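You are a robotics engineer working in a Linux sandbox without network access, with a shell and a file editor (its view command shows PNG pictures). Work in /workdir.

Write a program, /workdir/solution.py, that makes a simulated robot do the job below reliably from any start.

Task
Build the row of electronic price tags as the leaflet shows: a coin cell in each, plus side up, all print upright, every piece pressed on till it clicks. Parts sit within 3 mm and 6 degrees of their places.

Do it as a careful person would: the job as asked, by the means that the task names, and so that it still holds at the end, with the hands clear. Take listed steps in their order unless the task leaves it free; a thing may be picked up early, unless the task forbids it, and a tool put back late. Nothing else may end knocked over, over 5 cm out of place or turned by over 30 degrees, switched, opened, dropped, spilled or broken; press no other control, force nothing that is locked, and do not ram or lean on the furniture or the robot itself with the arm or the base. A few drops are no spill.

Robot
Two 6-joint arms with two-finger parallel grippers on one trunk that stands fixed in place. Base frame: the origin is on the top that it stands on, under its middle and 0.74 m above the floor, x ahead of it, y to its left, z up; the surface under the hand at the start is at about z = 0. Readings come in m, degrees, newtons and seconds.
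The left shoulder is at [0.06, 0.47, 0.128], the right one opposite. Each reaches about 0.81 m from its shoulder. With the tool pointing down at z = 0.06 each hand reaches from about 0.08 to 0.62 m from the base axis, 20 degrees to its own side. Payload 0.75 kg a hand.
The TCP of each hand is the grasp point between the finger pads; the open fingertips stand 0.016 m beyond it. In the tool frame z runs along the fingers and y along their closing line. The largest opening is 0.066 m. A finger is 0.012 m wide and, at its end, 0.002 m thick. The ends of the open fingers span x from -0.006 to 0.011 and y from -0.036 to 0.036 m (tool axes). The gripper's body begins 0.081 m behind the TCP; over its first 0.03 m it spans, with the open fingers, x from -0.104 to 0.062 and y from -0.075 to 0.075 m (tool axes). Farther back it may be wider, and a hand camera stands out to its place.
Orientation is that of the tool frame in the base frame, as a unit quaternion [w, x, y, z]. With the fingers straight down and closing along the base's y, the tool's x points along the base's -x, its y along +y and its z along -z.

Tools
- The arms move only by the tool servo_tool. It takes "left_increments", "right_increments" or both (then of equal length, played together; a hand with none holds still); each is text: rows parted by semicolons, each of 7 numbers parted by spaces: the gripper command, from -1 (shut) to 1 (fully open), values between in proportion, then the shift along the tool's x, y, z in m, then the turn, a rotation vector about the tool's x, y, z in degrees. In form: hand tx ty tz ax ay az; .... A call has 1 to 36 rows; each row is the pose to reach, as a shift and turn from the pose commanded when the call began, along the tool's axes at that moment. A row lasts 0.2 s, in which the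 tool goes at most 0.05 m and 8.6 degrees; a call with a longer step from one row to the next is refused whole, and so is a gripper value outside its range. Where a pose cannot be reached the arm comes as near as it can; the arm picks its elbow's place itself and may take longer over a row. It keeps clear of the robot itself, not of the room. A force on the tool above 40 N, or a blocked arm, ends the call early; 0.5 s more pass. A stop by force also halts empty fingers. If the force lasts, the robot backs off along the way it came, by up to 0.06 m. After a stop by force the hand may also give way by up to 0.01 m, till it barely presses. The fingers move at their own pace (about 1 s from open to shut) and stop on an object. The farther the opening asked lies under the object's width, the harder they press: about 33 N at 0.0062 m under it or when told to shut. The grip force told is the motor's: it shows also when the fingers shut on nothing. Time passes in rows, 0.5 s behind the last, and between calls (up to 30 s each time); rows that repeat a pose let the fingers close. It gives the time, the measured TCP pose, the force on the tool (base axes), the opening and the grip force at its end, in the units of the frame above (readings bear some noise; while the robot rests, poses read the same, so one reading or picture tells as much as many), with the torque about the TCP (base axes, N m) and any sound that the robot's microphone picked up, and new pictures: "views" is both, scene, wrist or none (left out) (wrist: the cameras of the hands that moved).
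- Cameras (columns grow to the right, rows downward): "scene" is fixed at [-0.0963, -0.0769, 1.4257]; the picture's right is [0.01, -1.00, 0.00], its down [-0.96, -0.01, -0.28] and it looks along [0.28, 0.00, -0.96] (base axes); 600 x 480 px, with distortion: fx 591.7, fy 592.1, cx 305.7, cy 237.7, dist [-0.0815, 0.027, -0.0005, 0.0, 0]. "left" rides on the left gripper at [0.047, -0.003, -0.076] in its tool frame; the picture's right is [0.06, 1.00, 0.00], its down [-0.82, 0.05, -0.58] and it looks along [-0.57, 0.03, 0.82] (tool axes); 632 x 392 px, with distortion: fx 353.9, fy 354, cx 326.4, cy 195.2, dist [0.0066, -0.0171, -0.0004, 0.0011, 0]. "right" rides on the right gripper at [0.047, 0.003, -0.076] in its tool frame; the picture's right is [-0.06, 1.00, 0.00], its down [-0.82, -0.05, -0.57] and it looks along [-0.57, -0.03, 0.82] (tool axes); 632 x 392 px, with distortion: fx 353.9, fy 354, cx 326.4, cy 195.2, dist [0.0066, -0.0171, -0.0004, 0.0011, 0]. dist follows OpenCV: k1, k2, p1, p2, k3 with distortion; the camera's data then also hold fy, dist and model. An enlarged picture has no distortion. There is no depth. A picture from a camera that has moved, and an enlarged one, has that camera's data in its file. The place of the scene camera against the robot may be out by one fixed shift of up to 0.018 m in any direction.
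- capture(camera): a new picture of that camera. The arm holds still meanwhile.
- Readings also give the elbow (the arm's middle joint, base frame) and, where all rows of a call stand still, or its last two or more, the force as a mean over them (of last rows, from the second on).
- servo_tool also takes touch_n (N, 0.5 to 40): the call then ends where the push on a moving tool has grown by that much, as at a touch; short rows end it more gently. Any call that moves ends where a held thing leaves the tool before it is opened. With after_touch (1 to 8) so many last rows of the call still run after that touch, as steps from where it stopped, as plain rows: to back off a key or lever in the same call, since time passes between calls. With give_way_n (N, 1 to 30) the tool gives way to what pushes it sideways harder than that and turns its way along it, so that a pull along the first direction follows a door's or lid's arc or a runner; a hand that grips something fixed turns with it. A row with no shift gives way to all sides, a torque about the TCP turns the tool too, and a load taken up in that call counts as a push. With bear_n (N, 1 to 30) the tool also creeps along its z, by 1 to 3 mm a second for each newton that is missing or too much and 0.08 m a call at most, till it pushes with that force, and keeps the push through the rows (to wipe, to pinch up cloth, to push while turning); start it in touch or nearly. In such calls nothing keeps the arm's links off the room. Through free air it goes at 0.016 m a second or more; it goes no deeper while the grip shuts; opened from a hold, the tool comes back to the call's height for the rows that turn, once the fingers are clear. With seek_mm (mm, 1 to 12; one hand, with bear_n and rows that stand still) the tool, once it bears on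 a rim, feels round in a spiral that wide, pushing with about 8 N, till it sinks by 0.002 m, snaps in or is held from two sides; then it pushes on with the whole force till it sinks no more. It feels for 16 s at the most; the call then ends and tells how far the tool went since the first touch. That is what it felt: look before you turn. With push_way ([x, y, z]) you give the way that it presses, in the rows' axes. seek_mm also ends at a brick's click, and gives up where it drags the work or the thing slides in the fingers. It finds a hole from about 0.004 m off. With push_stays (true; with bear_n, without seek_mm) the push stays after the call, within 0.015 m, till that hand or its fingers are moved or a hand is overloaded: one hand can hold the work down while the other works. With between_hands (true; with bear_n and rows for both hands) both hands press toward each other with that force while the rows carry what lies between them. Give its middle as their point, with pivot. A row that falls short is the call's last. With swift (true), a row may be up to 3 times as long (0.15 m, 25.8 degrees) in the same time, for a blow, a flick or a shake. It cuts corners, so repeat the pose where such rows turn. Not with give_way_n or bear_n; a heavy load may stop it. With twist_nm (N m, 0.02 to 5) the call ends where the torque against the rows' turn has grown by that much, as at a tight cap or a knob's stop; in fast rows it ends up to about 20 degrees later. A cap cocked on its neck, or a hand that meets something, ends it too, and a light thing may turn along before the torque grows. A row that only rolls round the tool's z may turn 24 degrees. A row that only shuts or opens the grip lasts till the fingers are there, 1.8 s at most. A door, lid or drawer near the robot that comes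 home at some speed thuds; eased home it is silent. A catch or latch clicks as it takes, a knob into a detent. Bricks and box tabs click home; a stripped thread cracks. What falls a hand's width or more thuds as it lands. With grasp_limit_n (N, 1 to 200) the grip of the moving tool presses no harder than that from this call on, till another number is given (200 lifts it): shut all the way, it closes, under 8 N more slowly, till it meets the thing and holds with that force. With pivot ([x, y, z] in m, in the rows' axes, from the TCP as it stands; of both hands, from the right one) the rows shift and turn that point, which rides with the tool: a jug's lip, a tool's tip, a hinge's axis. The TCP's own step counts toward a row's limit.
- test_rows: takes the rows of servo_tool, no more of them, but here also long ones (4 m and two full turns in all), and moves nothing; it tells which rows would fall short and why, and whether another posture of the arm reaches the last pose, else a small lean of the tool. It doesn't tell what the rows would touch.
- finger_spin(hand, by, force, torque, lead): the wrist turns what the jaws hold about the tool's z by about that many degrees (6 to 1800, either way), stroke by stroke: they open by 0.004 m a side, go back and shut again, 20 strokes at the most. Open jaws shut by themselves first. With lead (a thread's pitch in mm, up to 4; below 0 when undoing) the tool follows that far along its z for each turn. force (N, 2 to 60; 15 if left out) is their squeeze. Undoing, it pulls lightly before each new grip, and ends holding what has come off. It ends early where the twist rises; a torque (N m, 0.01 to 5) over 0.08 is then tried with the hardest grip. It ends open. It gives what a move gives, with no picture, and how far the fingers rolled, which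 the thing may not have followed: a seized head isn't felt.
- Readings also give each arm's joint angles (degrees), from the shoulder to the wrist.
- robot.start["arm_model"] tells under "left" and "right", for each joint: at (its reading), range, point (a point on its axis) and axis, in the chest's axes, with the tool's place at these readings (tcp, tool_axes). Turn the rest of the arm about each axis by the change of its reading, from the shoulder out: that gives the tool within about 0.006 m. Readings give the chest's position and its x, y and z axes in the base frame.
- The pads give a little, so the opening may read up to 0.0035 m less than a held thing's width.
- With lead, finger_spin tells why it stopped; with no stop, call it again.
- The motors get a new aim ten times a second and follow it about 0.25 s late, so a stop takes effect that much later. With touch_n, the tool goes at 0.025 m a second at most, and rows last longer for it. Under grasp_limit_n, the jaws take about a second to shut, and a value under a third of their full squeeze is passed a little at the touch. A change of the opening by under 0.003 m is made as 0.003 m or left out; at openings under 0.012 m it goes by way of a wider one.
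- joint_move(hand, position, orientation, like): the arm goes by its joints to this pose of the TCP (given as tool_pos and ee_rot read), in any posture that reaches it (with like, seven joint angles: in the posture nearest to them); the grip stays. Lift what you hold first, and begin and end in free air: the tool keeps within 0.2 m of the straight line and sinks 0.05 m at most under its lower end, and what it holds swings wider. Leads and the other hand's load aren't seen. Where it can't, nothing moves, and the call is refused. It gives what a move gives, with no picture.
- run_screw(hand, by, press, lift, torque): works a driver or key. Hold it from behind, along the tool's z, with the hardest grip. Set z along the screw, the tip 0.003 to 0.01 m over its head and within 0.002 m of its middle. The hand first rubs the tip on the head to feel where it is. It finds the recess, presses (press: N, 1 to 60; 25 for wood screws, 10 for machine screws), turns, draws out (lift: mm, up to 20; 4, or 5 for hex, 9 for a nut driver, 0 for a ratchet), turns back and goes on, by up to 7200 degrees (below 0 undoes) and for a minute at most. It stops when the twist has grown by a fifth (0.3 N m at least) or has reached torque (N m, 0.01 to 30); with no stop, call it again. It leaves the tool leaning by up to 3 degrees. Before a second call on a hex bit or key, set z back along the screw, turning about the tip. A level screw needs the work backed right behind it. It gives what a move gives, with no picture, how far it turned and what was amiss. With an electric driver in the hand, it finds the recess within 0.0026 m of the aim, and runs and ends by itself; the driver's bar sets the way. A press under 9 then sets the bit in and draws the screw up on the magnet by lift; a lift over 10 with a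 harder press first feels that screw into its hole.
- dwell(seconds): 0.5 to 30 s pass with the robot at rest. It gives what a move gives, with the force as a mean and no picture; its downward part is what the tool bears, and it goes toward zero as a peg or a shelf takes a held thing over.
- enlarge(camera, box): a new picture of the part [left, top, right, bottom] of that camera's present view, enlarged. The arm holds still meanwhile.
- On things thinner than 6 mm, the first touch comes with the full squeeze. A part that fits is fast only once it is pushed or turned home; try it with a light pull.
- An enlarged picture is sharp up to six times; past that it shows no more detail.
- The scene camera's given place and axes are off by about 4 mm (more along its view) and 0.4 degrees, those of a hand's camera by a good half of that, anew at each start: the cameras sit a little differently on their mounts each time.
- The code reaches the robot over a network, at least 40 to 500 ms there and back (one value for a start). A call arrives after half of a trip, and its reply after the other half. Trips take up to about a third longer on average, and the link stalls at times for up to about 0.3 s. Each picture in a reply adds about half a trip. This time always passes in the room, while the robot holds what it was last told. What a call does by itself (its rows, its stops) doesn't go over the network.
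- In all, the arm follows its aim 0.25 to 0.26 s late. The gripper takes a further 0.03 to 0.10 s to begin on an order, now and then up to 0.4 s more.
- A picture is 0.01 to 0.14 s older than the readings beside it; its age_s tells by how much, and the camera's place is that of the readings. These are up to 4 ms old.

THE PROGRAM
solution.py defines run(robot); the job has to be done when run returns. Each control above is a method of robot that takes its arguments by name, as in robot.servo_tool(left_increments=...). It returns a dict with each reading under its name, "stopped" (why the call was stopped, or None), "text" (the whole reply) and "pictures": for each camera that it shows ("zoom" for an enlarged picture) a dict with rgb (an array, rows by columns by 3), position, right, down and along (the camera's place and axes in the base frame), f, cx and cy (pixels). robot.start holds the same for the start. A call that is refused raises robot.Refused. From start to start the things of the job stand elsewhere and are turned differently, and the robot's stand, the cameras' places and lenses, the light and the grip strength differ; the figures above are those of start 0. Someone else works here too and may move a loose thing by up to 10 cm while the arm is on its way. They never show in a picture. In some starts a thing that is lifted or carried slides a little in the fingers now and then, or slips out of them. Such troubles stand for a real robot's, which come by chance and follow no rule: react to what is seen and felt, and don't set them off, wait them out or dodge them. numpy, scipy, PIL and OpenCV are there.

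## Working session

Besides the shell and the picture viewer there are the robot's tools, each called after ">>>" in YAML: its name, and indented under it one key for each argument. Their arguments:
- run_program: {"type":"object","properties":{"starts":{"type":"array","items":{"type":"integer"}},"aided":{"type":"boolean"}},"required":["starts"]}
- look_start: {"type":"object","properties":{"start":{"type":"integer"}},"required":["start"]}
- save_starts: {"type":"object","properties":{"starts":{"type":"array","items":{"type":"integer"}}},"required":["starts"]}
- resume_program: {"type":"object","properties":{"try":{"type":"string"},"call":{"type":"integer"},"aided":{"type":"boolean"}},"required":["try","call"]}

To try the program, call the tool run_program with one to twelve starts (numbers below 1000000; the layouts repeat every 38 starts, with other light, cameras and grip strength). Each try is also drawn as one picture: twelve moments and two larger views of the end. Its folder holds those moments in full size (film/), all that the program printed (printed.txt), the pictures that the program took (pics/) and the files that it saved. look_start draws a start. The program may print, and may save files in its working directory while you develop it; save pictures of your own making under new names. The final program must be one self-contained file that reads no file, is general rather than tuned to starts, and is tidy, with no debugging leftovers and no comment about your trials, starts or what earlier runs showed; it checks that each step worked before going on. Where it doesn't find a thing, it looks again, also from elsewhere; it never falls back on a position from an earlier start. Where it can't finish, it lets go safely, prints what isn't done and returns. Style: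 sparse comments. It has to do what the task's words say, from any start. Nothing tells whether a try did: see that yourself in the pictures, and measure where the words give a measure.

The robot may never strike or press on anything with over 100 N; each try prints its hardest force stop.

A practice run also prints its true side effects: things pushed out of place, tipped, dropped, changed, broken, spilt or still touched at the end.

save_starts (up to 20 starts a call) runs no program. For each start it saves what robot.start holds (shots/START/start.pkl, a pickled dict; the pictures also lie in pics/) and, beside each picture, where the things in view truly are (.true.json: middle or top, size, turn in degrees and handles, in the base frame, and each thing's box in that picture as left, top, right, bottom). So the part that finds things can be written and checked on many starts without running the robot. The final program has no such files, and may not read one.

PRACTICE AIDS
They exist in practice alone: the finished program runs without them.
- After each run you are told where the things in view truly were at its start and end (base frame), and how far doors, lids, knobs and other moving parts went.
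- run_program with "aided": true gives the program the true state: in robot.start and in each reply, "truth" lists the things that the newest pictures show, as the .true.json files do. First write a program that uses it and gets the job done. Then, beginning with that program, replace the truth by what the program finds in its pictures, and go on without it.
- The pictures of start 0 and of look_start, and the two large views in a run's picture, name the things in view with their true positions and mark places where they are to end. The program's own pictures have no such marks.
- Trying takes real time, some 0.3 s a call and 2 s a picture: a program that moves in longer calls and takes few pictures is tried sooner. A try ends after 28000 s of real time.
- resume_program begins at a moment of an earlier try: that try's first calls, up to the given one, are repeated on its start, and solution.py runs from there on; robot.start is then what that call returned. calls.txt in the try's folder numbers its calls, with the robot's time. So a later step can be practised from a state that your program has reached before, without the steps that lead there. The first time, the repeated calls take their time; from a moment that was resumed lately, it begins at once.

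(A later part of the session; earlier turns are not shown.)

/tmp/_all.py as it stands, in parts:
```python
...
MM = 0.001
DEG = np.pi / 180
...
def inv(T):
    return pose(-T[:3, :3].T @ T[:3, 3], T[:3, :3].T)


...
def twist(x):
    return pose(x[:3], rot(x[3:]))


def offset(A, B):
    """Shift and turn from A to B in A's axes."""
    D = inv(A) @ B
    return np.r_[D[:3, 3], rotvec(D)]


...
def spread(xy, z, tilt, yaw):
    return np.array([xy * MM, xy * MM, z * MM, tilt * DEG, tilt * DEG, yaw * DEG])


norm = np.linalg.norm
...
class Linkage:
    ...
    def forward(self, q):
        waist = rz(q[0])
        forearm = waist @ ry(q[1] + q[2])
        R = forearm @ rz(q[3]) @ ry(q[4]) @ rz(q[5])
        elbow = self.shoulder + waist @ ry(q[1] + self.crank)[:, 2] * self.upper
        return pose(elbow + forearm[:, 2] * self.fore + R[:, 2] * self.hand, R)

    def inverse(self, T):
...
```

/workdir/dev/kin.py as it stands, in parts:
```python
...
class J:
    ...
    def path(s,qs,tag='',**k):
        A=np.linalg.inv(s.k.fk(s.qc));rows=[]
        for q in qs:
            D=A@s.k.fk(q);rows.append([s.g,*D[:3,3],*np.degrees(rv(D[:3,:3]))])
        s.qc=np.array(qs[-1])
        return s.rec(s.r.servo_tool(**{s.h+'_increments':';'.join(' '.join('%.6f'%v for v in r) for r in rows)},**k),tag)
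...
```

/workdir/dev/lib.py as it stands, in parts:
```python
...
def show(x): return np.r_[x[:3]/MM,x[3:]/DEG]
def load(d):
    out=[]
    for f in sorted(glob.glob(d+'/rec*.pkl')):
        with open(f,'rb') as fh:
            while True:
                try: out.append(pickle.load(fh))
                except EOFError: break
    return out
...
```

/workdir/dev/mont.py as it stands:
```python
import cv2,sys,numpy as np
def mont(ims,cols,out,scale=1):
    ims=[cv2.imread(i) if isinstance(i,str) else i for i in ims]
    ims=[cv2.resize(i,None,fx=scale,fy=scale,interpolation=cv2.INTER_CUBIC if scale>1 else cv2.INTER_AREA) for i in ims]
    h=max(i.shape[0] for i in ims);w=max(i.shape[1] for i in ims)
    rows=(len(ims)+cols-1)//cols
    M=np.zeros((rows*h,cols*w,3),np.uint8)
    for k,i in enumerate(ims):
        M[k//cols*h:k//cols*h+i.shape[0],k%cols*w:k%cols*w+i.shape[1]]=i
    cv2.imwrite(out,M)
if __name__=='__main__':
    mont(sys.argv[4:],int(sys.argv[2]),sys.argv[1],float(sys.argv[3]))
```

```bash
cd /workdir; cat > dev/t5.py <<'E'
from lib import *
from scipy.optimize import least_squares
D=pickle.load(open('/tmp/t4.pkl','rb'))
def adj(T):
    R,p=T[:3,:3],T[:3,3];A=np.zeros((6,6));A[:3,:3]=A[3:,3:]=R;A[:3,3:]=np.cross(p,R.T).T;return A
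def viewfit(o):
    # true tool pose error (tool axes) and its information
    H=np.zeros((6,6));g=np.zeros(6)
    for k,T,F,info,q in o['fits']:
        C=np.linalg.inv(info+np.diag(1/spread(30,30,30,30)**2))+np.diag(spread(.5,.5,.5,.4 if k!='rail' else .35)**2)
        A=adj(F);e=offset(o['T'],T@inv(F));W=np.linalg.inv(A@C@A.T);H+=W;g+=W@e
    return np.linalg.solve(H,g),H
if __name__=='__main__':
  for s in (2,13,17,25):
    for h in('left','right'):
        print(s,h)
        for o in D:
            if o['s']==s and o['h']==h and o['fits']:
                e,H=viewfit(o);k=Linkage(o['st'],h);q=k.inverse(o['T']);dq=k.inverse(o['T']@twist(e))-q
                print((q/DEG).round(),show(e).round(1),'sd',show(np.sqrt(np.diag(np.linalg.inv(H)))).round(1)[[0,3]],'dq',(dq/DEG).round(1))
E
python3 dev/t5.py
```

```text
2 left
[   0.  -23.  105.   -0.   69. -167.] [ 4.5  3.4 -6.1 -1.1  1.2 -1.2] sd [3.  0.8] dq [ 0.1 -0.3 -0.8 -1.4  0.2 -0.7]
[ -30.  -23.  105.    0.   69. -168.] [ 8.5  9.5  2.5 -0.2 -0.4 -1.1] sd [3.5 0.8] dq [-2.5  1.6 -1.6  1.1  0.4 -3.7]
[ -58.  -23.  105.    0.   69. -168.] [ 3.4 21.3 -8.1  1.5  1.2  0.1] sd [15.6  3.4] dq [-6.6 -1.3  0.3  4.8 -0.  -7.3]
[ -79.  -34.  113.   -0.   73. -168.] [ 7.9  8.9 -1.4 -1.1 -0.  -1.2] sd [6.8 0.8] dq [-2.1  1.2 -1.6 -0.1  0.6 -3. ]
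[ -50.    9.   72.    0.   71. -168.] [ 0.5 -1.  -4.3 -2.1  1.2 -1.7] sd [2.3 0.7] dq [ 1.3 -0.7  0.4 -3.1 -0.5  0.4]
[ -20.    6.   75.    0.   70. -168.] [ 4.2 -0.1 -3.1 -1.5  0.9 -1.7] sd [1.8 1. ] dq [ 0.7  0.2 -1.  -2.1  0.2 -0.4]
[-49.  27.  74.   0.  80.  41.] [-0.3 -2.9 -3.1  1.2 -2.8 -1.7] sd [1.  0.4] dq [ 0.8 -1.4  1.8 -2.8 -1.7 -0.4]
[-53.  37.  66.   0.  78.  38.] [ 0.1 -2.4 -4.5  1.3 -2.6 -1.7] sd [0.7 0.4] dq [ 0.8 -1.6  1.9 -2.7 -1.6 -0.2]
[-53.  39.  68.   0.  73.  38.] [ 0.1 -2.3 -5.   1.2 -2.5 -1.9] sd [0.5 0.4] dq [ 0.8 -1.5  1.8 -2.7 -1.5 -0.3]
[-57.  58.  33.   0.  90.  33.] [ 0.2 -1.6 -5.5  1.6 -2.3 -1.1] sd [0.6 0.6] dq [ 0.8 -2.2  3.3 -2.6 -2.1 -0.3]
2 right
[  0. -23. 105.   0.  69. 168.] [ 2.1  1.5 -0.5  0.1  0.3  2. ] sd [3.2 1.1] dq [-0.4  0.2 -0.4  0.4 -0.1  1.5]
[ 29. -23. 105.   0.  69. 168.] [2.9 2.3 0.3 0.3 0.2 2.2] sd [1.8 0.3] dq [-0.7  0.5 -0.6  0.7 -0.   1.4]
[ 58. -23. 105.  -0.  69. 168.] [3.9 4.9 0.2 0.6 0.  2.5] sd [1.8 0.4] dq [-1.5  0.9 -1.2  1.4  0.3  0.7]
[ 80. -34. 113.   0.  72. 168.] [ 7.  -1.   0.2 -0.3 -0.3  1.9] sd [3.9 1.9] dq [ 1.2  1.4 -1.5 -1.   0.4  3.2]
[ 50.   9.  71.  -0.  71. 168.] [1.  4.9 1.9 0.8 0.3 2.5] sd [1.2 0.2] dq [-1.1  0.5 -0.4  1.4 -0.1  1.1]
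[ 20.   6.  76.   0.  70. 168.] [ 2.8 -3.7 -5.3 -0.9  0.8  1.5] sd [3.5 0.7] dq [ 1.  -0.6  0.1 -1.3 -0.4  2.8]
[ 33.   6. 105.   0.  70. -55.] [-0.7  0.6 -0.2  0.1 -0.8  2. ] sd [1.  0.4] dq [-0.1 -0.4  0.4  0.6 -0.6  1.7]
[ 39.  14. 103.  -0.  64. -50.] [-1.7  1.1  0.1  0.2 -0.8  2.1] sd [0.6 0.4] dq [ 0.1 -0.3  0.5  0.5 -0.8  1.9]
[ 39.  17. 105.  -0.  58. -50.] [-1.7  0.1  0.1 -0.2 -0.6  2.1] sd [0.6 0.6] dq [-0.1  0.1 -0.1  0.7 -0.2  1.5]
[ 46.  26.  91.  -0.  64. -43.] [-1.7  0.8 -0.2 -0.2 -0.3  2.1] sd [0.6 0.7] dq [ 0.   0.1 -0.1  0.4  0.   1.9]
13 left
[   0.  -23.  105.    0.   69. -168.] [-4.8 -6.   7.1 -2.4 -1.1  0.4] sd [2.4 0.7] dq [ 3.4  1.   0.2 -3.9  0.6  4.8]
[ -30.  -23.  105.    0.   69. -168.] [-3.9 -1.1  2.6 -1.1 -1.3  1.1] sd [1.1 0.2] dq [ 1.1  0.5 -0.1 -1.3  1.1  2.5]
[ -58.  -23.  105.    0.   69. -168.] [-12.6  -9.9  -3.6  -2.2   0.2   0.2] sd [2.6 0.4] dq [ 5.  -1.7  1.7 -4.9  0.6  6.3]
[ -79.  -34.  113.   -0.   72. -168.] [-14.7  -7.6  -5.3  -2.5   0.1   0.7] sd [1.4 0.4] dq [ 6.7 -2.2  1.5 -6.   1.6  8.3]
[ -50.   10.   70.    0.   72. -168.] [-11.6   0.5   1.1  -0.5  -0.5   1.5] sd [1.4 0.4] dq [ 0.5 -1.8  3.4 -0.7 -1.   2.1]
[ -20.    6.   75.   -0.   70. -168.] [-0.1 -2.8  6.5 -1.5 -2.   1.2] sd [3.1 0.8] dq [ 0.9  2.2 -2.5 -1.5  2.7  2.5]
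[-53.  16.  92.  -0.  74.  34.] [ 6.5 -0.1  3.7  2.4  0.2  1. ] sd [0.9 0.4] dq [ 1.4  0.2  0.5 -1.9  0.9  2.9]
[-56.  26.  85.  -0.  70.  31.] [7.6 0.8 1.8 2.4 0.6 1.1] sd [0.7 0.4] dq [ 1.3  0.1  0.2 -1.7  1.5  3. ]
[-56.  29.  86.   0.  65.  31.] [7.6 1.1 1.8 2.5 0.7 1. ] sd [0.6 0.4] dq [ 1.3  0.3 -0.1 -1.8  1.7  3.1]
[-60.  42.  64.  -0.  75.  27.] [7.9 1.4 1.8 2.5 1.  1.3] sd [0.5 0.6] dq [ 1.2  0.3 -0.1 -1.7  1.9  2.9]
13 right
[  0. -23. 105.  -0.  69. 168.] [  8.3 -18.6  -2.6  -1.8   0.2   3.8] sd [5.8 2.7] dq [ 6.3  0.5 -1.  -5.1  0.4 11.1]
[ 30. -23. 106.  -0.  69. 168.] [  2.3 -17.6  -2.2  -0.8   1.1   3.8] sd [8.4 1.5] dq [ 5.  -1.   0.9 -3.4 -1.   9.4]
[ 57. -23. 106.   0.  69. 168.] [ 5.6  3.5  4.1  1.3 -0.2  6.6] sd [2.2 0.7] dq [-1.6  1.6 -1.3  2.2  0.1  4.5]
[ 79. -34. 113.   0.  72. 168.] [  0.1 -19.8   9.9  -2.2   0.1   4.1] sd [2.7 0.5] dq [   8.9   -0.     2.2   -7.    -2.  -345.8]
[ 50.   9.  72.  -0.  71. 168.] [-6.4 -8.8 -2.7 -0.9  2.3  5.5] sd [2.9 0.7] dq [ 1.3 -3.4  5.7 -1.3 -4.7  7.2]
[ 40.   4. 108.   0.  70. -53.] [-3.5  1.   3.4  0.2 -1.1  6.5] sd [0.9 0.4] dq [ 0.2 -0.1  0.8  0.7 -1.6  6.4]
[ 46.  13. 106.   0.  63. -47.] [-2.7  0.6  2.5  0.  -1.1  6.5] sd [0.7 0.7] dq [-0.  -0.   0.6  0.8 -1.3  6.1]
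[ 46.  16. 107.   0.  58. -47.] [-2.4  0.5  1.8 -0.  -0.9  6.6] sd [0.6 0.6] dq [-0.   0.   0.3  0.7 -1.   6.2]
[ 53.  26.  92.   0.  63. -40.] [-2.4  0.3  1.7  0.  -0.7  6.6] sd [0.6 0.6] dq [ 0.   0.1  0.2  0.5 -0.9  6.4]
17 left
[  -0.  -23.  105.   -0.   69. -167.] [-0.8 -5.6 -0.9  0.6 -0.6  0.3] sd [4.5 0.8] dq [ 0.8  0.3 -0.6  0.3  0.7  0.9]
[ -30.  -23.  106.    0.   69. -168.] [ 1.3 -0.9 -4.4  1.7 -0.5  0.9] sd [2.9 0.5] dq [-1.3  0.1 -1.   2.5  1.1 -1.1]
[ -58.  -23.  106.   -0.   69. -168.] [ 0.1 -2.9 -4.7  1.4 -0.2  0.7] sd [1.3 0.3] dq [-0.6 -0.2 -0.6  1.8  0.8 -0.4]
[ -80.  -34.  113.   -0.   72. -168.] [ 2.8 -1.6 -3.1  1.6 -0.8  0.8] sd [2.2 0.4] dq [-1.7  0.7 -1.4  2.7  1.2 -1.4]
[ -50.    9.   71.   -0.   71. -168.] [ 3.4 -2.4 -1.8  1.  -1.2  0.8] sd [2.  0.3] dq [-0.4  1.3 -2.8  1.5  2.4  0.1]
[ -20.    6.   76.    0.   70. -168.] [ 3.  -6.5  1.8  0.2 -1.5  0.2] sd [2.1 0.9] dq [ 0.6  1.9 -3.1  0.3  2.5  0.6]
[-45.  11.  98.   0.  72.  44.] [ 3.7 -0.2 -4.2 -1.1  0.7  0.7] sd [1.  0.5] dq [-0.3 -0.9  0.4  1.3  0.3  0. ]
[-50.  20.  94.   0.  66.  40.] [ 4.1 -0.7 -5.8 -1.1  0.7  0.8] sd [0.7 0.4] dq [-0.3 -1.1  0.6  1.4  0.5 -0. ]
[-50.  23.  95.   0.  62.  40.] [ 3.6 -1.5 -6.2 -1.2  0.9  0.7] sd [0.5 0.4] dq [-0.5 -1.2  0.7  1.7  0.4 -0.6]
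[-56.  34.  77.  -0.  70.  35.] [ 4.1 -0.6 -6.3 -1.3  0.7  0.8] sd [0.6 0.6] dq [-0.4 -1.3  0.9  1.6  0.2 -0.2]
17 right
[ -0. -23. 105.  -0.  69. 168.] [ 22.5 -21.8   7.7  -2.2  -2.    2.9] sd [12.6  7.6] dq [ 7.7  5.  -4.9 -6.3  2.1 11.8]
[ 30. -23. 105.   0.  69. 168.] [13.  -8.8 -1.7 -0.2  0.5  5.8] sd [7.6 0.5] dq [ 2.8  1.5 -2.4 -1.6  0.3  8.8]
[ 57. -24. 105.   0.  69. 168.] [24.9  8.5 -2.   3.1 -1.3  8. ] sd [11.5  1.5] dq [-2.9  5.6 -8.   4.3  4.3  4.2]
[ 66. -27. 109.   0.  70. 168.] [ 10.7 -14.1   6.8  -1.1   0.5   5.3] sd [4.5 0.7] dq [ 5.1  1.5 -0.4 -3.7 -1.6 11.1]
[ 40.  17.  60.  -1.  75. 171.] [ -5.7 -16.5  13.   -0.4   0.3   1.4] sd [2.6 0.4] dq [ 2.1 -1.2  5.  -1.5 -4.1  3.8]
[ 35.  17.  90.   0.  75. -42.] [-9.4  7.2 -8.1  3.8  0.2  5.9] sd [1.6 1. ] dq [ 3.  -1.2  0.3 -3.3 -1.   9.8]
[ 39.  27.  84.   0.  71. -38.] [  0.1 -10.1  -9.4  -1.1  -0.2   3.4] sd [4.  1.5] dq [-1.4  0.9 -3.4  1.1  3.   1.7]
[ 44.  42.  64.  -0.  76. -33.] [ 0.6  3.1 -5.9  0.2 -0.7  6.4] sd [1.7 0.9] dq [ 0.2 -1.4  1.4  0.2 -0.7  6.6]
25 left
[   0.  -23.  105.   -0.   69. -168.] [-1.5 -0.7  1.8  1.3  1.   2.4] sd [2.3 0.4] dq [-0.7 -0.9  1.6  1.5 -2.   1.3]
[ -30.  -23.  105.    0.   69. -168.] [2.8 4.1 3.1 1.8 0.7 2.6] sd [1.4 0.3] dq [-2.5 -0.1  0.8  3.1 -1.7 -0.7]
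[ -58.  -24.  106.    0.   69. -168.] [ 6.9 -0.9  4.2  0.7  0.6  2.1] sd [1.4 0.4] dq [-0.6  1.  -0.5  0.9 -1.3  1.3]
[ -79.  -35.  113.   -0.   73. -168.] [ 3.9 13.8 11.9  3.4  0.7  3.5] sd [1.5 0.4] dq [-8.2  0.3  2.2  7.8 -3.2 -6.3]
[ -50.   10.   70.   -0.   72. -168.] [6.1 5.8 8.3 1.5 0.1 2.7] sd [1.2 0.2] dq [-1.7  1.3 -0.7  2.4 -1.   0.5]
[ -20.    6.   75.    0.   70. -168.] [ 0.4 -1.  -1.   1.2  1.3  1.7] sd [4.7 0.7] dq [-0.4 -1.   1.5  1.2 -2.1  1. ]
[-25.   3. 109.   0.  70.  70.] [-5.4  0.9  2.5 -1.6  1.8  2.4] sd [0.4 0.2] dq [-2.   0.1  0.4  2.4 -1.4 -0.6]
[-32.  10. 109.   0.  62.  64.] [-6.   1.8  4.2 -1.5  1.   3.1] sd [0.7 0.7] dq [-1.5  0.6  0.1  1.8 -1.6  0.7]
[-32.  13. 111.   0.  56.  64.] [-6.1  1.1  3.6 -1.7  1.1  3.2] sd [0.6 0.6] dq [-1.7  0.4  0.3  2.2 -1.7  0.2]
[-42.  20. 102.   0.  60.  54.] [-6.9  0.5  3.7 -1.9  0.9  3.1] sd [0.6 0.6] dq [-1.6  0.5  0.1  2.1 -1.6  0.4]
25 right
[ -0. -23. 105.  -0.  69. 168.] [-9.4 -7.9 -8.6  1.3 -0.4  2. ] sd [6.9 1. ] dq [ 0.4 -2.1  1.   1.   1.7  2. ]
[ 30. -23. 105.   0.  69. 168.] [-3.  -2.3  0.2  2.3 -2.2  1.9] sd [2.9 0.8] dq [-1.1  1.  -1.2  2.4  2.8  0.1]
[ 57. -23. 105.   0.  69. 168.] [-2.8  1.6 -8.   3.4 -1.6  1.9] sd [3.5 1. ] dq [-3.1  0.5 -2.2  4.6  4.1 -2.2]
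[ 68. -28. 109.   1.  71. 168.] [-9.3 -1.  -3.8  2.9 -1.5  1.9] sd [1.8 0.3] dq [-2.8 -0.5 -0.   4.   2.8 -1.9]
[ 41.  16.  62.  -1.  74. 170.] [-11.8   2.4  -5.2   2.4  -0.9   1.5] sd [2.  0.4] dq [-1.6 -1.9  2.5  3.1  0.7 -0.8]
[ 13.  10.  71.  -2.  71. 172.] [-6.9 -1.6 -2.2  2.  -1.6  1.9] sd [3.  0.9] dq [-0.8 -0.2  0.   2.2  2.1  0.5]
[ 45.  40.  53.   0.  89. -26.] [12.3 -3.3 -7.4 -3.3  0.3  1.1] sd [0.8 0.4] dq [-2.  -1.   0.3  2.7  2.4 -0.8]
[ 48.  57.  29.   0.  95. -24.] [ 12.1  -6.1 -10.   -5.2   1.2   0.7] sd [1.2 1. ] dq [-2.5  3.5 -8.6  4.2  8.5 -0.9]
[ 48.  58.  36.   0.  89. -24.] [ 13.8  -6.  -10.7  -7.3   1.8  -0. ] sd [0.7 0.8] dq [-3.1  3.7 -9.   5.6 10.2 -2.4]
```

```bash
cd /workdir; cat > dev/t6.py <<'E'
from t5 import *
for s in (0,2,5,9,12,13,31):
    for h in('left','right'):
        O=[o for o in D if o['s']==s and o['h']==h and o['fits']];k=Linkage(O[0]['st'],h)
        obs=[]
        for o in O:
            q=k.inverse(o['T'])
            for kind,T,F,info,ql in o['fits']:
                far=norm(F[:3,3]-o['mount'][:3,3])
                C=np.linalg.inv(info+np.diag(1/spread(30,30,30,30)**2))+np.diag(spread(1,1,1,.6)**2)
                ray=F[:3,:3].T@(F[:3,3]-o['mount'][:3,3]);C[:3,:3]+=np.outer(ray,ray)*(.06*far if kind!='rail' else .01)**2
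                obs.append((q,T,F,np.linalg.cholesky(np.linalg.inv(C)).T,kind,o['mount'],o['T']))
        sg=np.r_[np.array([1.5,1.5,1.5,2.5,2.5,4])*DEG,spread(1.5,1.5,.3,.3)]
        def errs(x):
            return [offset(k.forward(q+x[:6])@M@twist(x[6:])@inv(M)@F,T) for q,T,F,W,kind,M,_ in obs]
        def res(x): return np.r_[np.concatenate([o[3]@e for o,e in zip(obs,errs(x))]),x/sg]
        r=least_squares(res,np.zeros(12),loss='soft_l1',x_scale=sg)
        def ground(x):
            out=[]
            for q,T,F,W,kind,M,Tt in obs:
                Tt=k.forward(q+x[:6])@M@twist(x[6:])@inv(M);P=(Tt@F)[:3,3];c=(Tt@M)[:3,3]
                if kind!='rail':out.append(norm(c+(P-c)*(T[2,3]-c[2])/(P-c)[2]-T[:3,3])/MM)
            return np.array(out)
        g0,g1=ground(r.x*0),ground(r.x)
        E=np.array([show(e) for e,o in zip(errs(r.x),obs) if o[6][2,3]<.15 and o[4]=='rail'])
        print(s,h,(r.x[:6]/DEG).round(1),show(r.x[6:]).round(1),'ground %.1f/%.1f -> %.1f/%.1f'%(np.median(g0),g0.max(),np.median(g1),g1.max()),'rail rms',np.sqrt((E**2).mean(0)).round(1))
E
python3 dev/t6.py
```

```text
0 left [ 0.2 -0.3 -0.2 -0.4 -0.1 -0.3] [ 2.  -1.6 -1.2 -0.1  0.  -0. ] ground 6.5/13.8 -> 0.5/0.9 rail rms [0.5 0.4 0.4 0.2 0.2 0.1]
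0 right [ 0.3  0.  -0.3 -1.4  0.4  0.9] [ 2.1 -0.2  0.4 -0.   0.1  0. ] ground 10.3/14.3 -> 0.7/2.5 rail rms [0.7 0.2 0.6 0.6 0.2 0.2]
2 left [ 0.8 -0.7  0.3 -2.5 -0.5 -0.1] [-1.3 -1.4 -0.6 -0.2  0.   0. ] ground 15.3/18.4 -> 1.1/2.2 rail rms [0.5 0.6 0.3 0.2 0.2 0.2]
2 right [-0.   0.1 -0.2  0.3 -0.2  2. ] [ 1.4 -0.6 -0.3 -0.1  0.1  0. ] ground 9.2/16.1 -> 0.8/1.4 rail rms [0.3 0.1 0.4 0.2 0.2 0.1]
5 left [ 0.6 -0.9  0.8 -1.2 -0.2  0.4] [-0.2 -1.4 -1.6 -0.1 -0.  -0. ] ground 5.1/7.9 -> 1.1/2.3 rail rms [0.9 0.7 0.7 0.5 0.2 0.4]
5 right [ 0.9 -0.3 -0.  -1.9 -0.  -1.8] [ 2.4  1.   0.9 -0.  -0.1 -0.1] ground 22.5/29.3 -> 0.6/2.8 rail rms [0.3 0.4 0.5 1.6 0.9 0.5]
9 left [-0.   0.4 -0.4 -0.   0.7 -2.1] [-0.3 -0.7 -0.5 -0.1 -0.2 -0.1] ground 10.2/14.6 -> 0.7/1.4 rail rms [0.5 0.1 0.2 0.2 0.2 0.5]
9 right [-0.6 -0.4 -0.4  1.9  1.2 -2.7] [-0.8 -1.1 -1.3  0.1 -0.1 -0.1] ground 11.3/17.9 -> 1.0/1.9 rail rms [0.9 0.2 0.6 2.  0.  0.4]
12 left [-1.6  0.1 -0.2  3.6 -1.5 -1.1] [-2.7  1.7  0.6  0.1 -0.2 -0.1] ground 26.4/29.9 -> 2.4/5.3 rail rms [0.9 0.7 0.9 0.5 0.2 0.1]
12 right [-1.1  1.  -0.4  1.8  1.3  1.6] [-1.   0.4  0.6  0.1 -0.1  0. ] ground 21.4/28.1 -> 1.9/4.8 rail rms [0.9 0.6 0.6 0.2 0.3 0.3]
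13 left [ 0.9  0.2  0.2 -1.3  1.3  2.3] [ 0.4 -0.3 -0.1  0.1 -0.2 -0.1] ground 12.0/23.3 -> 2.1/5.0 rail rms [0.6 0.4 0.7 0.3 0.3 0.2]
13 right [-0.2  0.2  0.1  0.8 -0.7  5.7] [ 0.2  0.2  0.2 -0.  -0.1 -0. ] ground 29.9/35.7 -> 0.5/1.1 rail rms [0.5 0.1 0.7 0.2 0.2 0.3]
31 left [ 0.7  0.2 -1.  -0.8  2.4  1.6] [ 3.6 -1.1 -1.6 -0.1 -0.  -0.1] ground 12.6/15.8 -> 1.2/3.5 rail rms [0.9 0.4 0.8 0.4 0.1 0.1]
31 right [ 0.4  0.7 -0.5 -1.3  0.4 -0.2] [ 0.2 -0.3 -0.1 -0.  -0.  -0. ] ground 9.4/19.6 -> 0.9/1.9 rail rms [0.7 0.2 0.4 0.2 0.3 0.1]
```

```bash
cd /workdir; python3 - <<'E'
import sys;sys.path.insert(0,'dev')
from lib import *
import json
for s in range(38):
    d=pickle.load(open(f'shots/{s}/start.pkl','rb'))
    T={}
    for f in glob.glob(f'shots/{s}/pics/*.true.json')+glob.glob(f'shots/{s}/*.true.json'):
        j=json.load(open(f));j=j if isinstance(j,list) else j.get('things',j)
        for t in j: T[(t['name'],tuple(t['centre']))]=t
    r=[t for t in T.values() if t['name']=='tag rail']
    print(s,len(T),[(t['centre'],t['yaw'],t['tilt'],t['foot_top_z']) for t in r],[(t['name'][:8],t['tilt'],t['foot_top_z']) for t in T.values() if t['name'] not in('tag rail','coin cell') and(t['tilt'] or t['foot_top_z'][0])],{t['foot_top_z'][0] for t in T.values() if t['name']=='coin cell'})
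print({k[0] for k in T})
E
```

```text
0 16 [([0.383, -0.052, 0.007], -92.0, 0, [0.003, 0.01])] [] {0.013}
1 16 [([0.361, -0.014, 0.007], -92.0, 0, [0.003, 0.01])] [('tag back', 4, [0.0, 0.015]), ('table sa', 1, [0.0, 0.01])] {0.013}
2 16 [([0.372, -0.082, 0.007], -91.0, 0, [0.003, 0.01])] [('stock po', 3, [0.0, 0.013])] {0.013}
3 16 [([0.117, 0.003, 0.004], -92.0, 0, [0.0, 0.007])] [('tag back', 0, [0.003, 0.014])] {0.013}
4 16 [([0.346, -0.031, 0.007], 89.0, 0, [0.003, 0.01])] [('noodle s', 3, [0.0, 0.013]), ('tag back', 4, [0.0, 0.015])] {0.013}
5 16 [([0.286, 0.001, 0.007], -89.0, 0, [0.003, 0.01])] [('noodle s', 3, [0.0, 0.013])] {0.013}
6 16 [([0.369, -0.01, 0.007], -88.0, 0, [0.003, 0.01])] [] {0.013}
7 16 [([0.41, 0.043, 0.006], 86.0, 4, [0.0, 0.012])] [] {0.013}
8 16 [([0.348, 0.008, 0.007], -86.0, 0, [0.003, 0.01])] [] {0.013}
9 16 [([0.383, -0.019, 0.007], -88.0, 0, [0.003, 0.01])] [('end stop', 5, [0.0, 0.02]), ('stock po', 4, [0.0, 0.013]), ('tag back', 3, [0.0, 0.014]), ('end stop', 15, [0.0, 0.021])] {0.013}
10 16 [([0.308, 0.071, 0.007], -91.0, 0, [0.003, 0.01])] [('end stop', 5, [0.0, 0.02]), ('tag back', 2, [0.0, 0.014])] {0.013}
11 16 [([0.434, -0.06, 0.007], -107.0, 0, [0.003, 0.01])] [('tag back', 3, [0.0, 0.015])] {0.013}
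12 16 [([0.23, -0.04, 0.007], -91.0, 0, [0.003, 0.01])] [] {0.013}
13 16 [([0.325, -0.053, 0.007], -87.0, 0, [0.003, 0.01])] [('stock po', 5, [0.0, 0.013]), ('table sa', 5, [0.0, 0.013])] {0.013}
14 16 [([0.369, -0.167, 0.007], -92.0, 0, [0.003, 0.01])] [('tag back', 5, [0.0, 0.015])] {0.013}
15 16 [([0.362, -0.065, 0.007], -84.0, 0, [0.003, 0.01])] [('tag back', 3, [0.0, 0.015])] {0.013}
16 16 [([0.366, -0.043, 0.007], -88.0, 0, [0.003, 0.01])] [('end stop', 10, [0.0, 0.02])] {0.013}
17 16 [([0.34, 0.0, 0.007], -90.0, 0, [0.003, 0.01])] [('stock po', 3, [0.0, 0.013])] {0.013}
18 16 [([0.352, -0.008, 0.007], -90.0, 0, [0.003, 0.01])] [('tag back', 4, [0.0, 0.015]), ('end stop', 5, [0.0, 0.02])] {0.013}
19 16 [([0.455, 0.02, 0.006], 79.0, 3, [0.0, 0.013])] [('noodle s', 7, [0.0, 0.014])] {0.013}
20 16 [([0.477, 0.048, 0.004], 88.0, 0, [0.0, 0.007])] [('end stop', 12, [0.0, 0.02])] set()
21 16 [([0.34, 0.0, 0.007], -90.0, 0, [0.003, 0.01])] [('end stop', 6, [0.0, 0.02]), ('tag back', 5, [0.0, 0.014]), ('noodle s', 3, [0.0, 0.013])] {0.013}
22 16 [([0.473, -0.072, 0.006], 88.0, 5, [0.0, 0.011])] [] {0.013}
23 16 [([0.39, -0.05, 0.007], -90.0, 0, [0.003, 0.01])] [('end stop', 5, [0.0, 0.019])] {0.013}
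24 16 [([0.37, 0.056, 0.007], -82.0, 0, [0.003, 0.01])] [('noodle s', 3, [0.0, 0.013]), ('tag back', 3, [0.0, 0.014])] {0.013}
25 16 [([0.361, 0.134, 0.007], -96.0, 0, [0.003, 0.01])] [('table sa', 0, [0.003, 0.012])] {0.013}
26 16 [([0.333, 0.018, 0.007], -92.0, 0, [0.003, 0.01])] [] {0.013}
27 16 [([0.415, -0.026, 0.007], -102.0, 0, [0.003, 0.01])] [('end stop', 7, [0.0, 0.021])] {0.013}
28 16 [([0.39, -0.05, 0.007], -90.0, 0, [0.003, 0.01])] [('end stop', 8, [0.0, 0.019])] {0.013}
29 16 [([0.39, -0.05, 0.007], -90.0, 0, [0.003, 0.01])] [] {0.013}
30 16 [([0.39, -0.05, 0.007], -90.0, 0, [0.003, 0.01])] [] {0.013}
31 16 [([0.348, -0.083, 0.007], 92.0, 0, [0.003, 0.01])] [] {0.013}
32 16 [([0.322, 0.085, 0.007], -91.0, 0, [0.003, 0.01])] [('end stop', 5, [0.0, 0.019])] {0.013}
33 16 [([0.384, -0.046, 0.007], -91.0, 0, [0.003, 0.01])] [('noodle s', 2, [0.0, 0.012]), ('tag back', 3, [0.0, 0.015])] {0.013}
34 16 [([0.435, 0.087, 0.004], -91.0, 0, [0.0, 0.007])] [('stock po', 0, [0.003, 0.012])] {0.013}
35 16 [([0.39, -0.05, 0.007], -90.0, 0, [0.003, 0.01])] [('noodle s', 5, [0.0, 0.014])] {0.013}
36 16 [([0.34, 0.0, 0.007], -90.0, 0, [0.003, 0.01])] [('end stop', 6, [0.0, 0.02]), ('end stop', 0, [0.003, 0.019])] {0.013}
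37 16 [([0.39, 0.0, 0.007], -90.0, 0, [0.003, 0.01])] [('tag back', 2, [0.0, 0.014]), ('sale fla', 5, [0.0, 0.02])] {0.013}
{'table salt tag front', 'end stop', 'stock powder tag front', 'coin cell', 'rubber mat', 'tag back', 'tag rail', 'noodle sauce tag front', 'sale flag', 'pickled greens tag front'}
```

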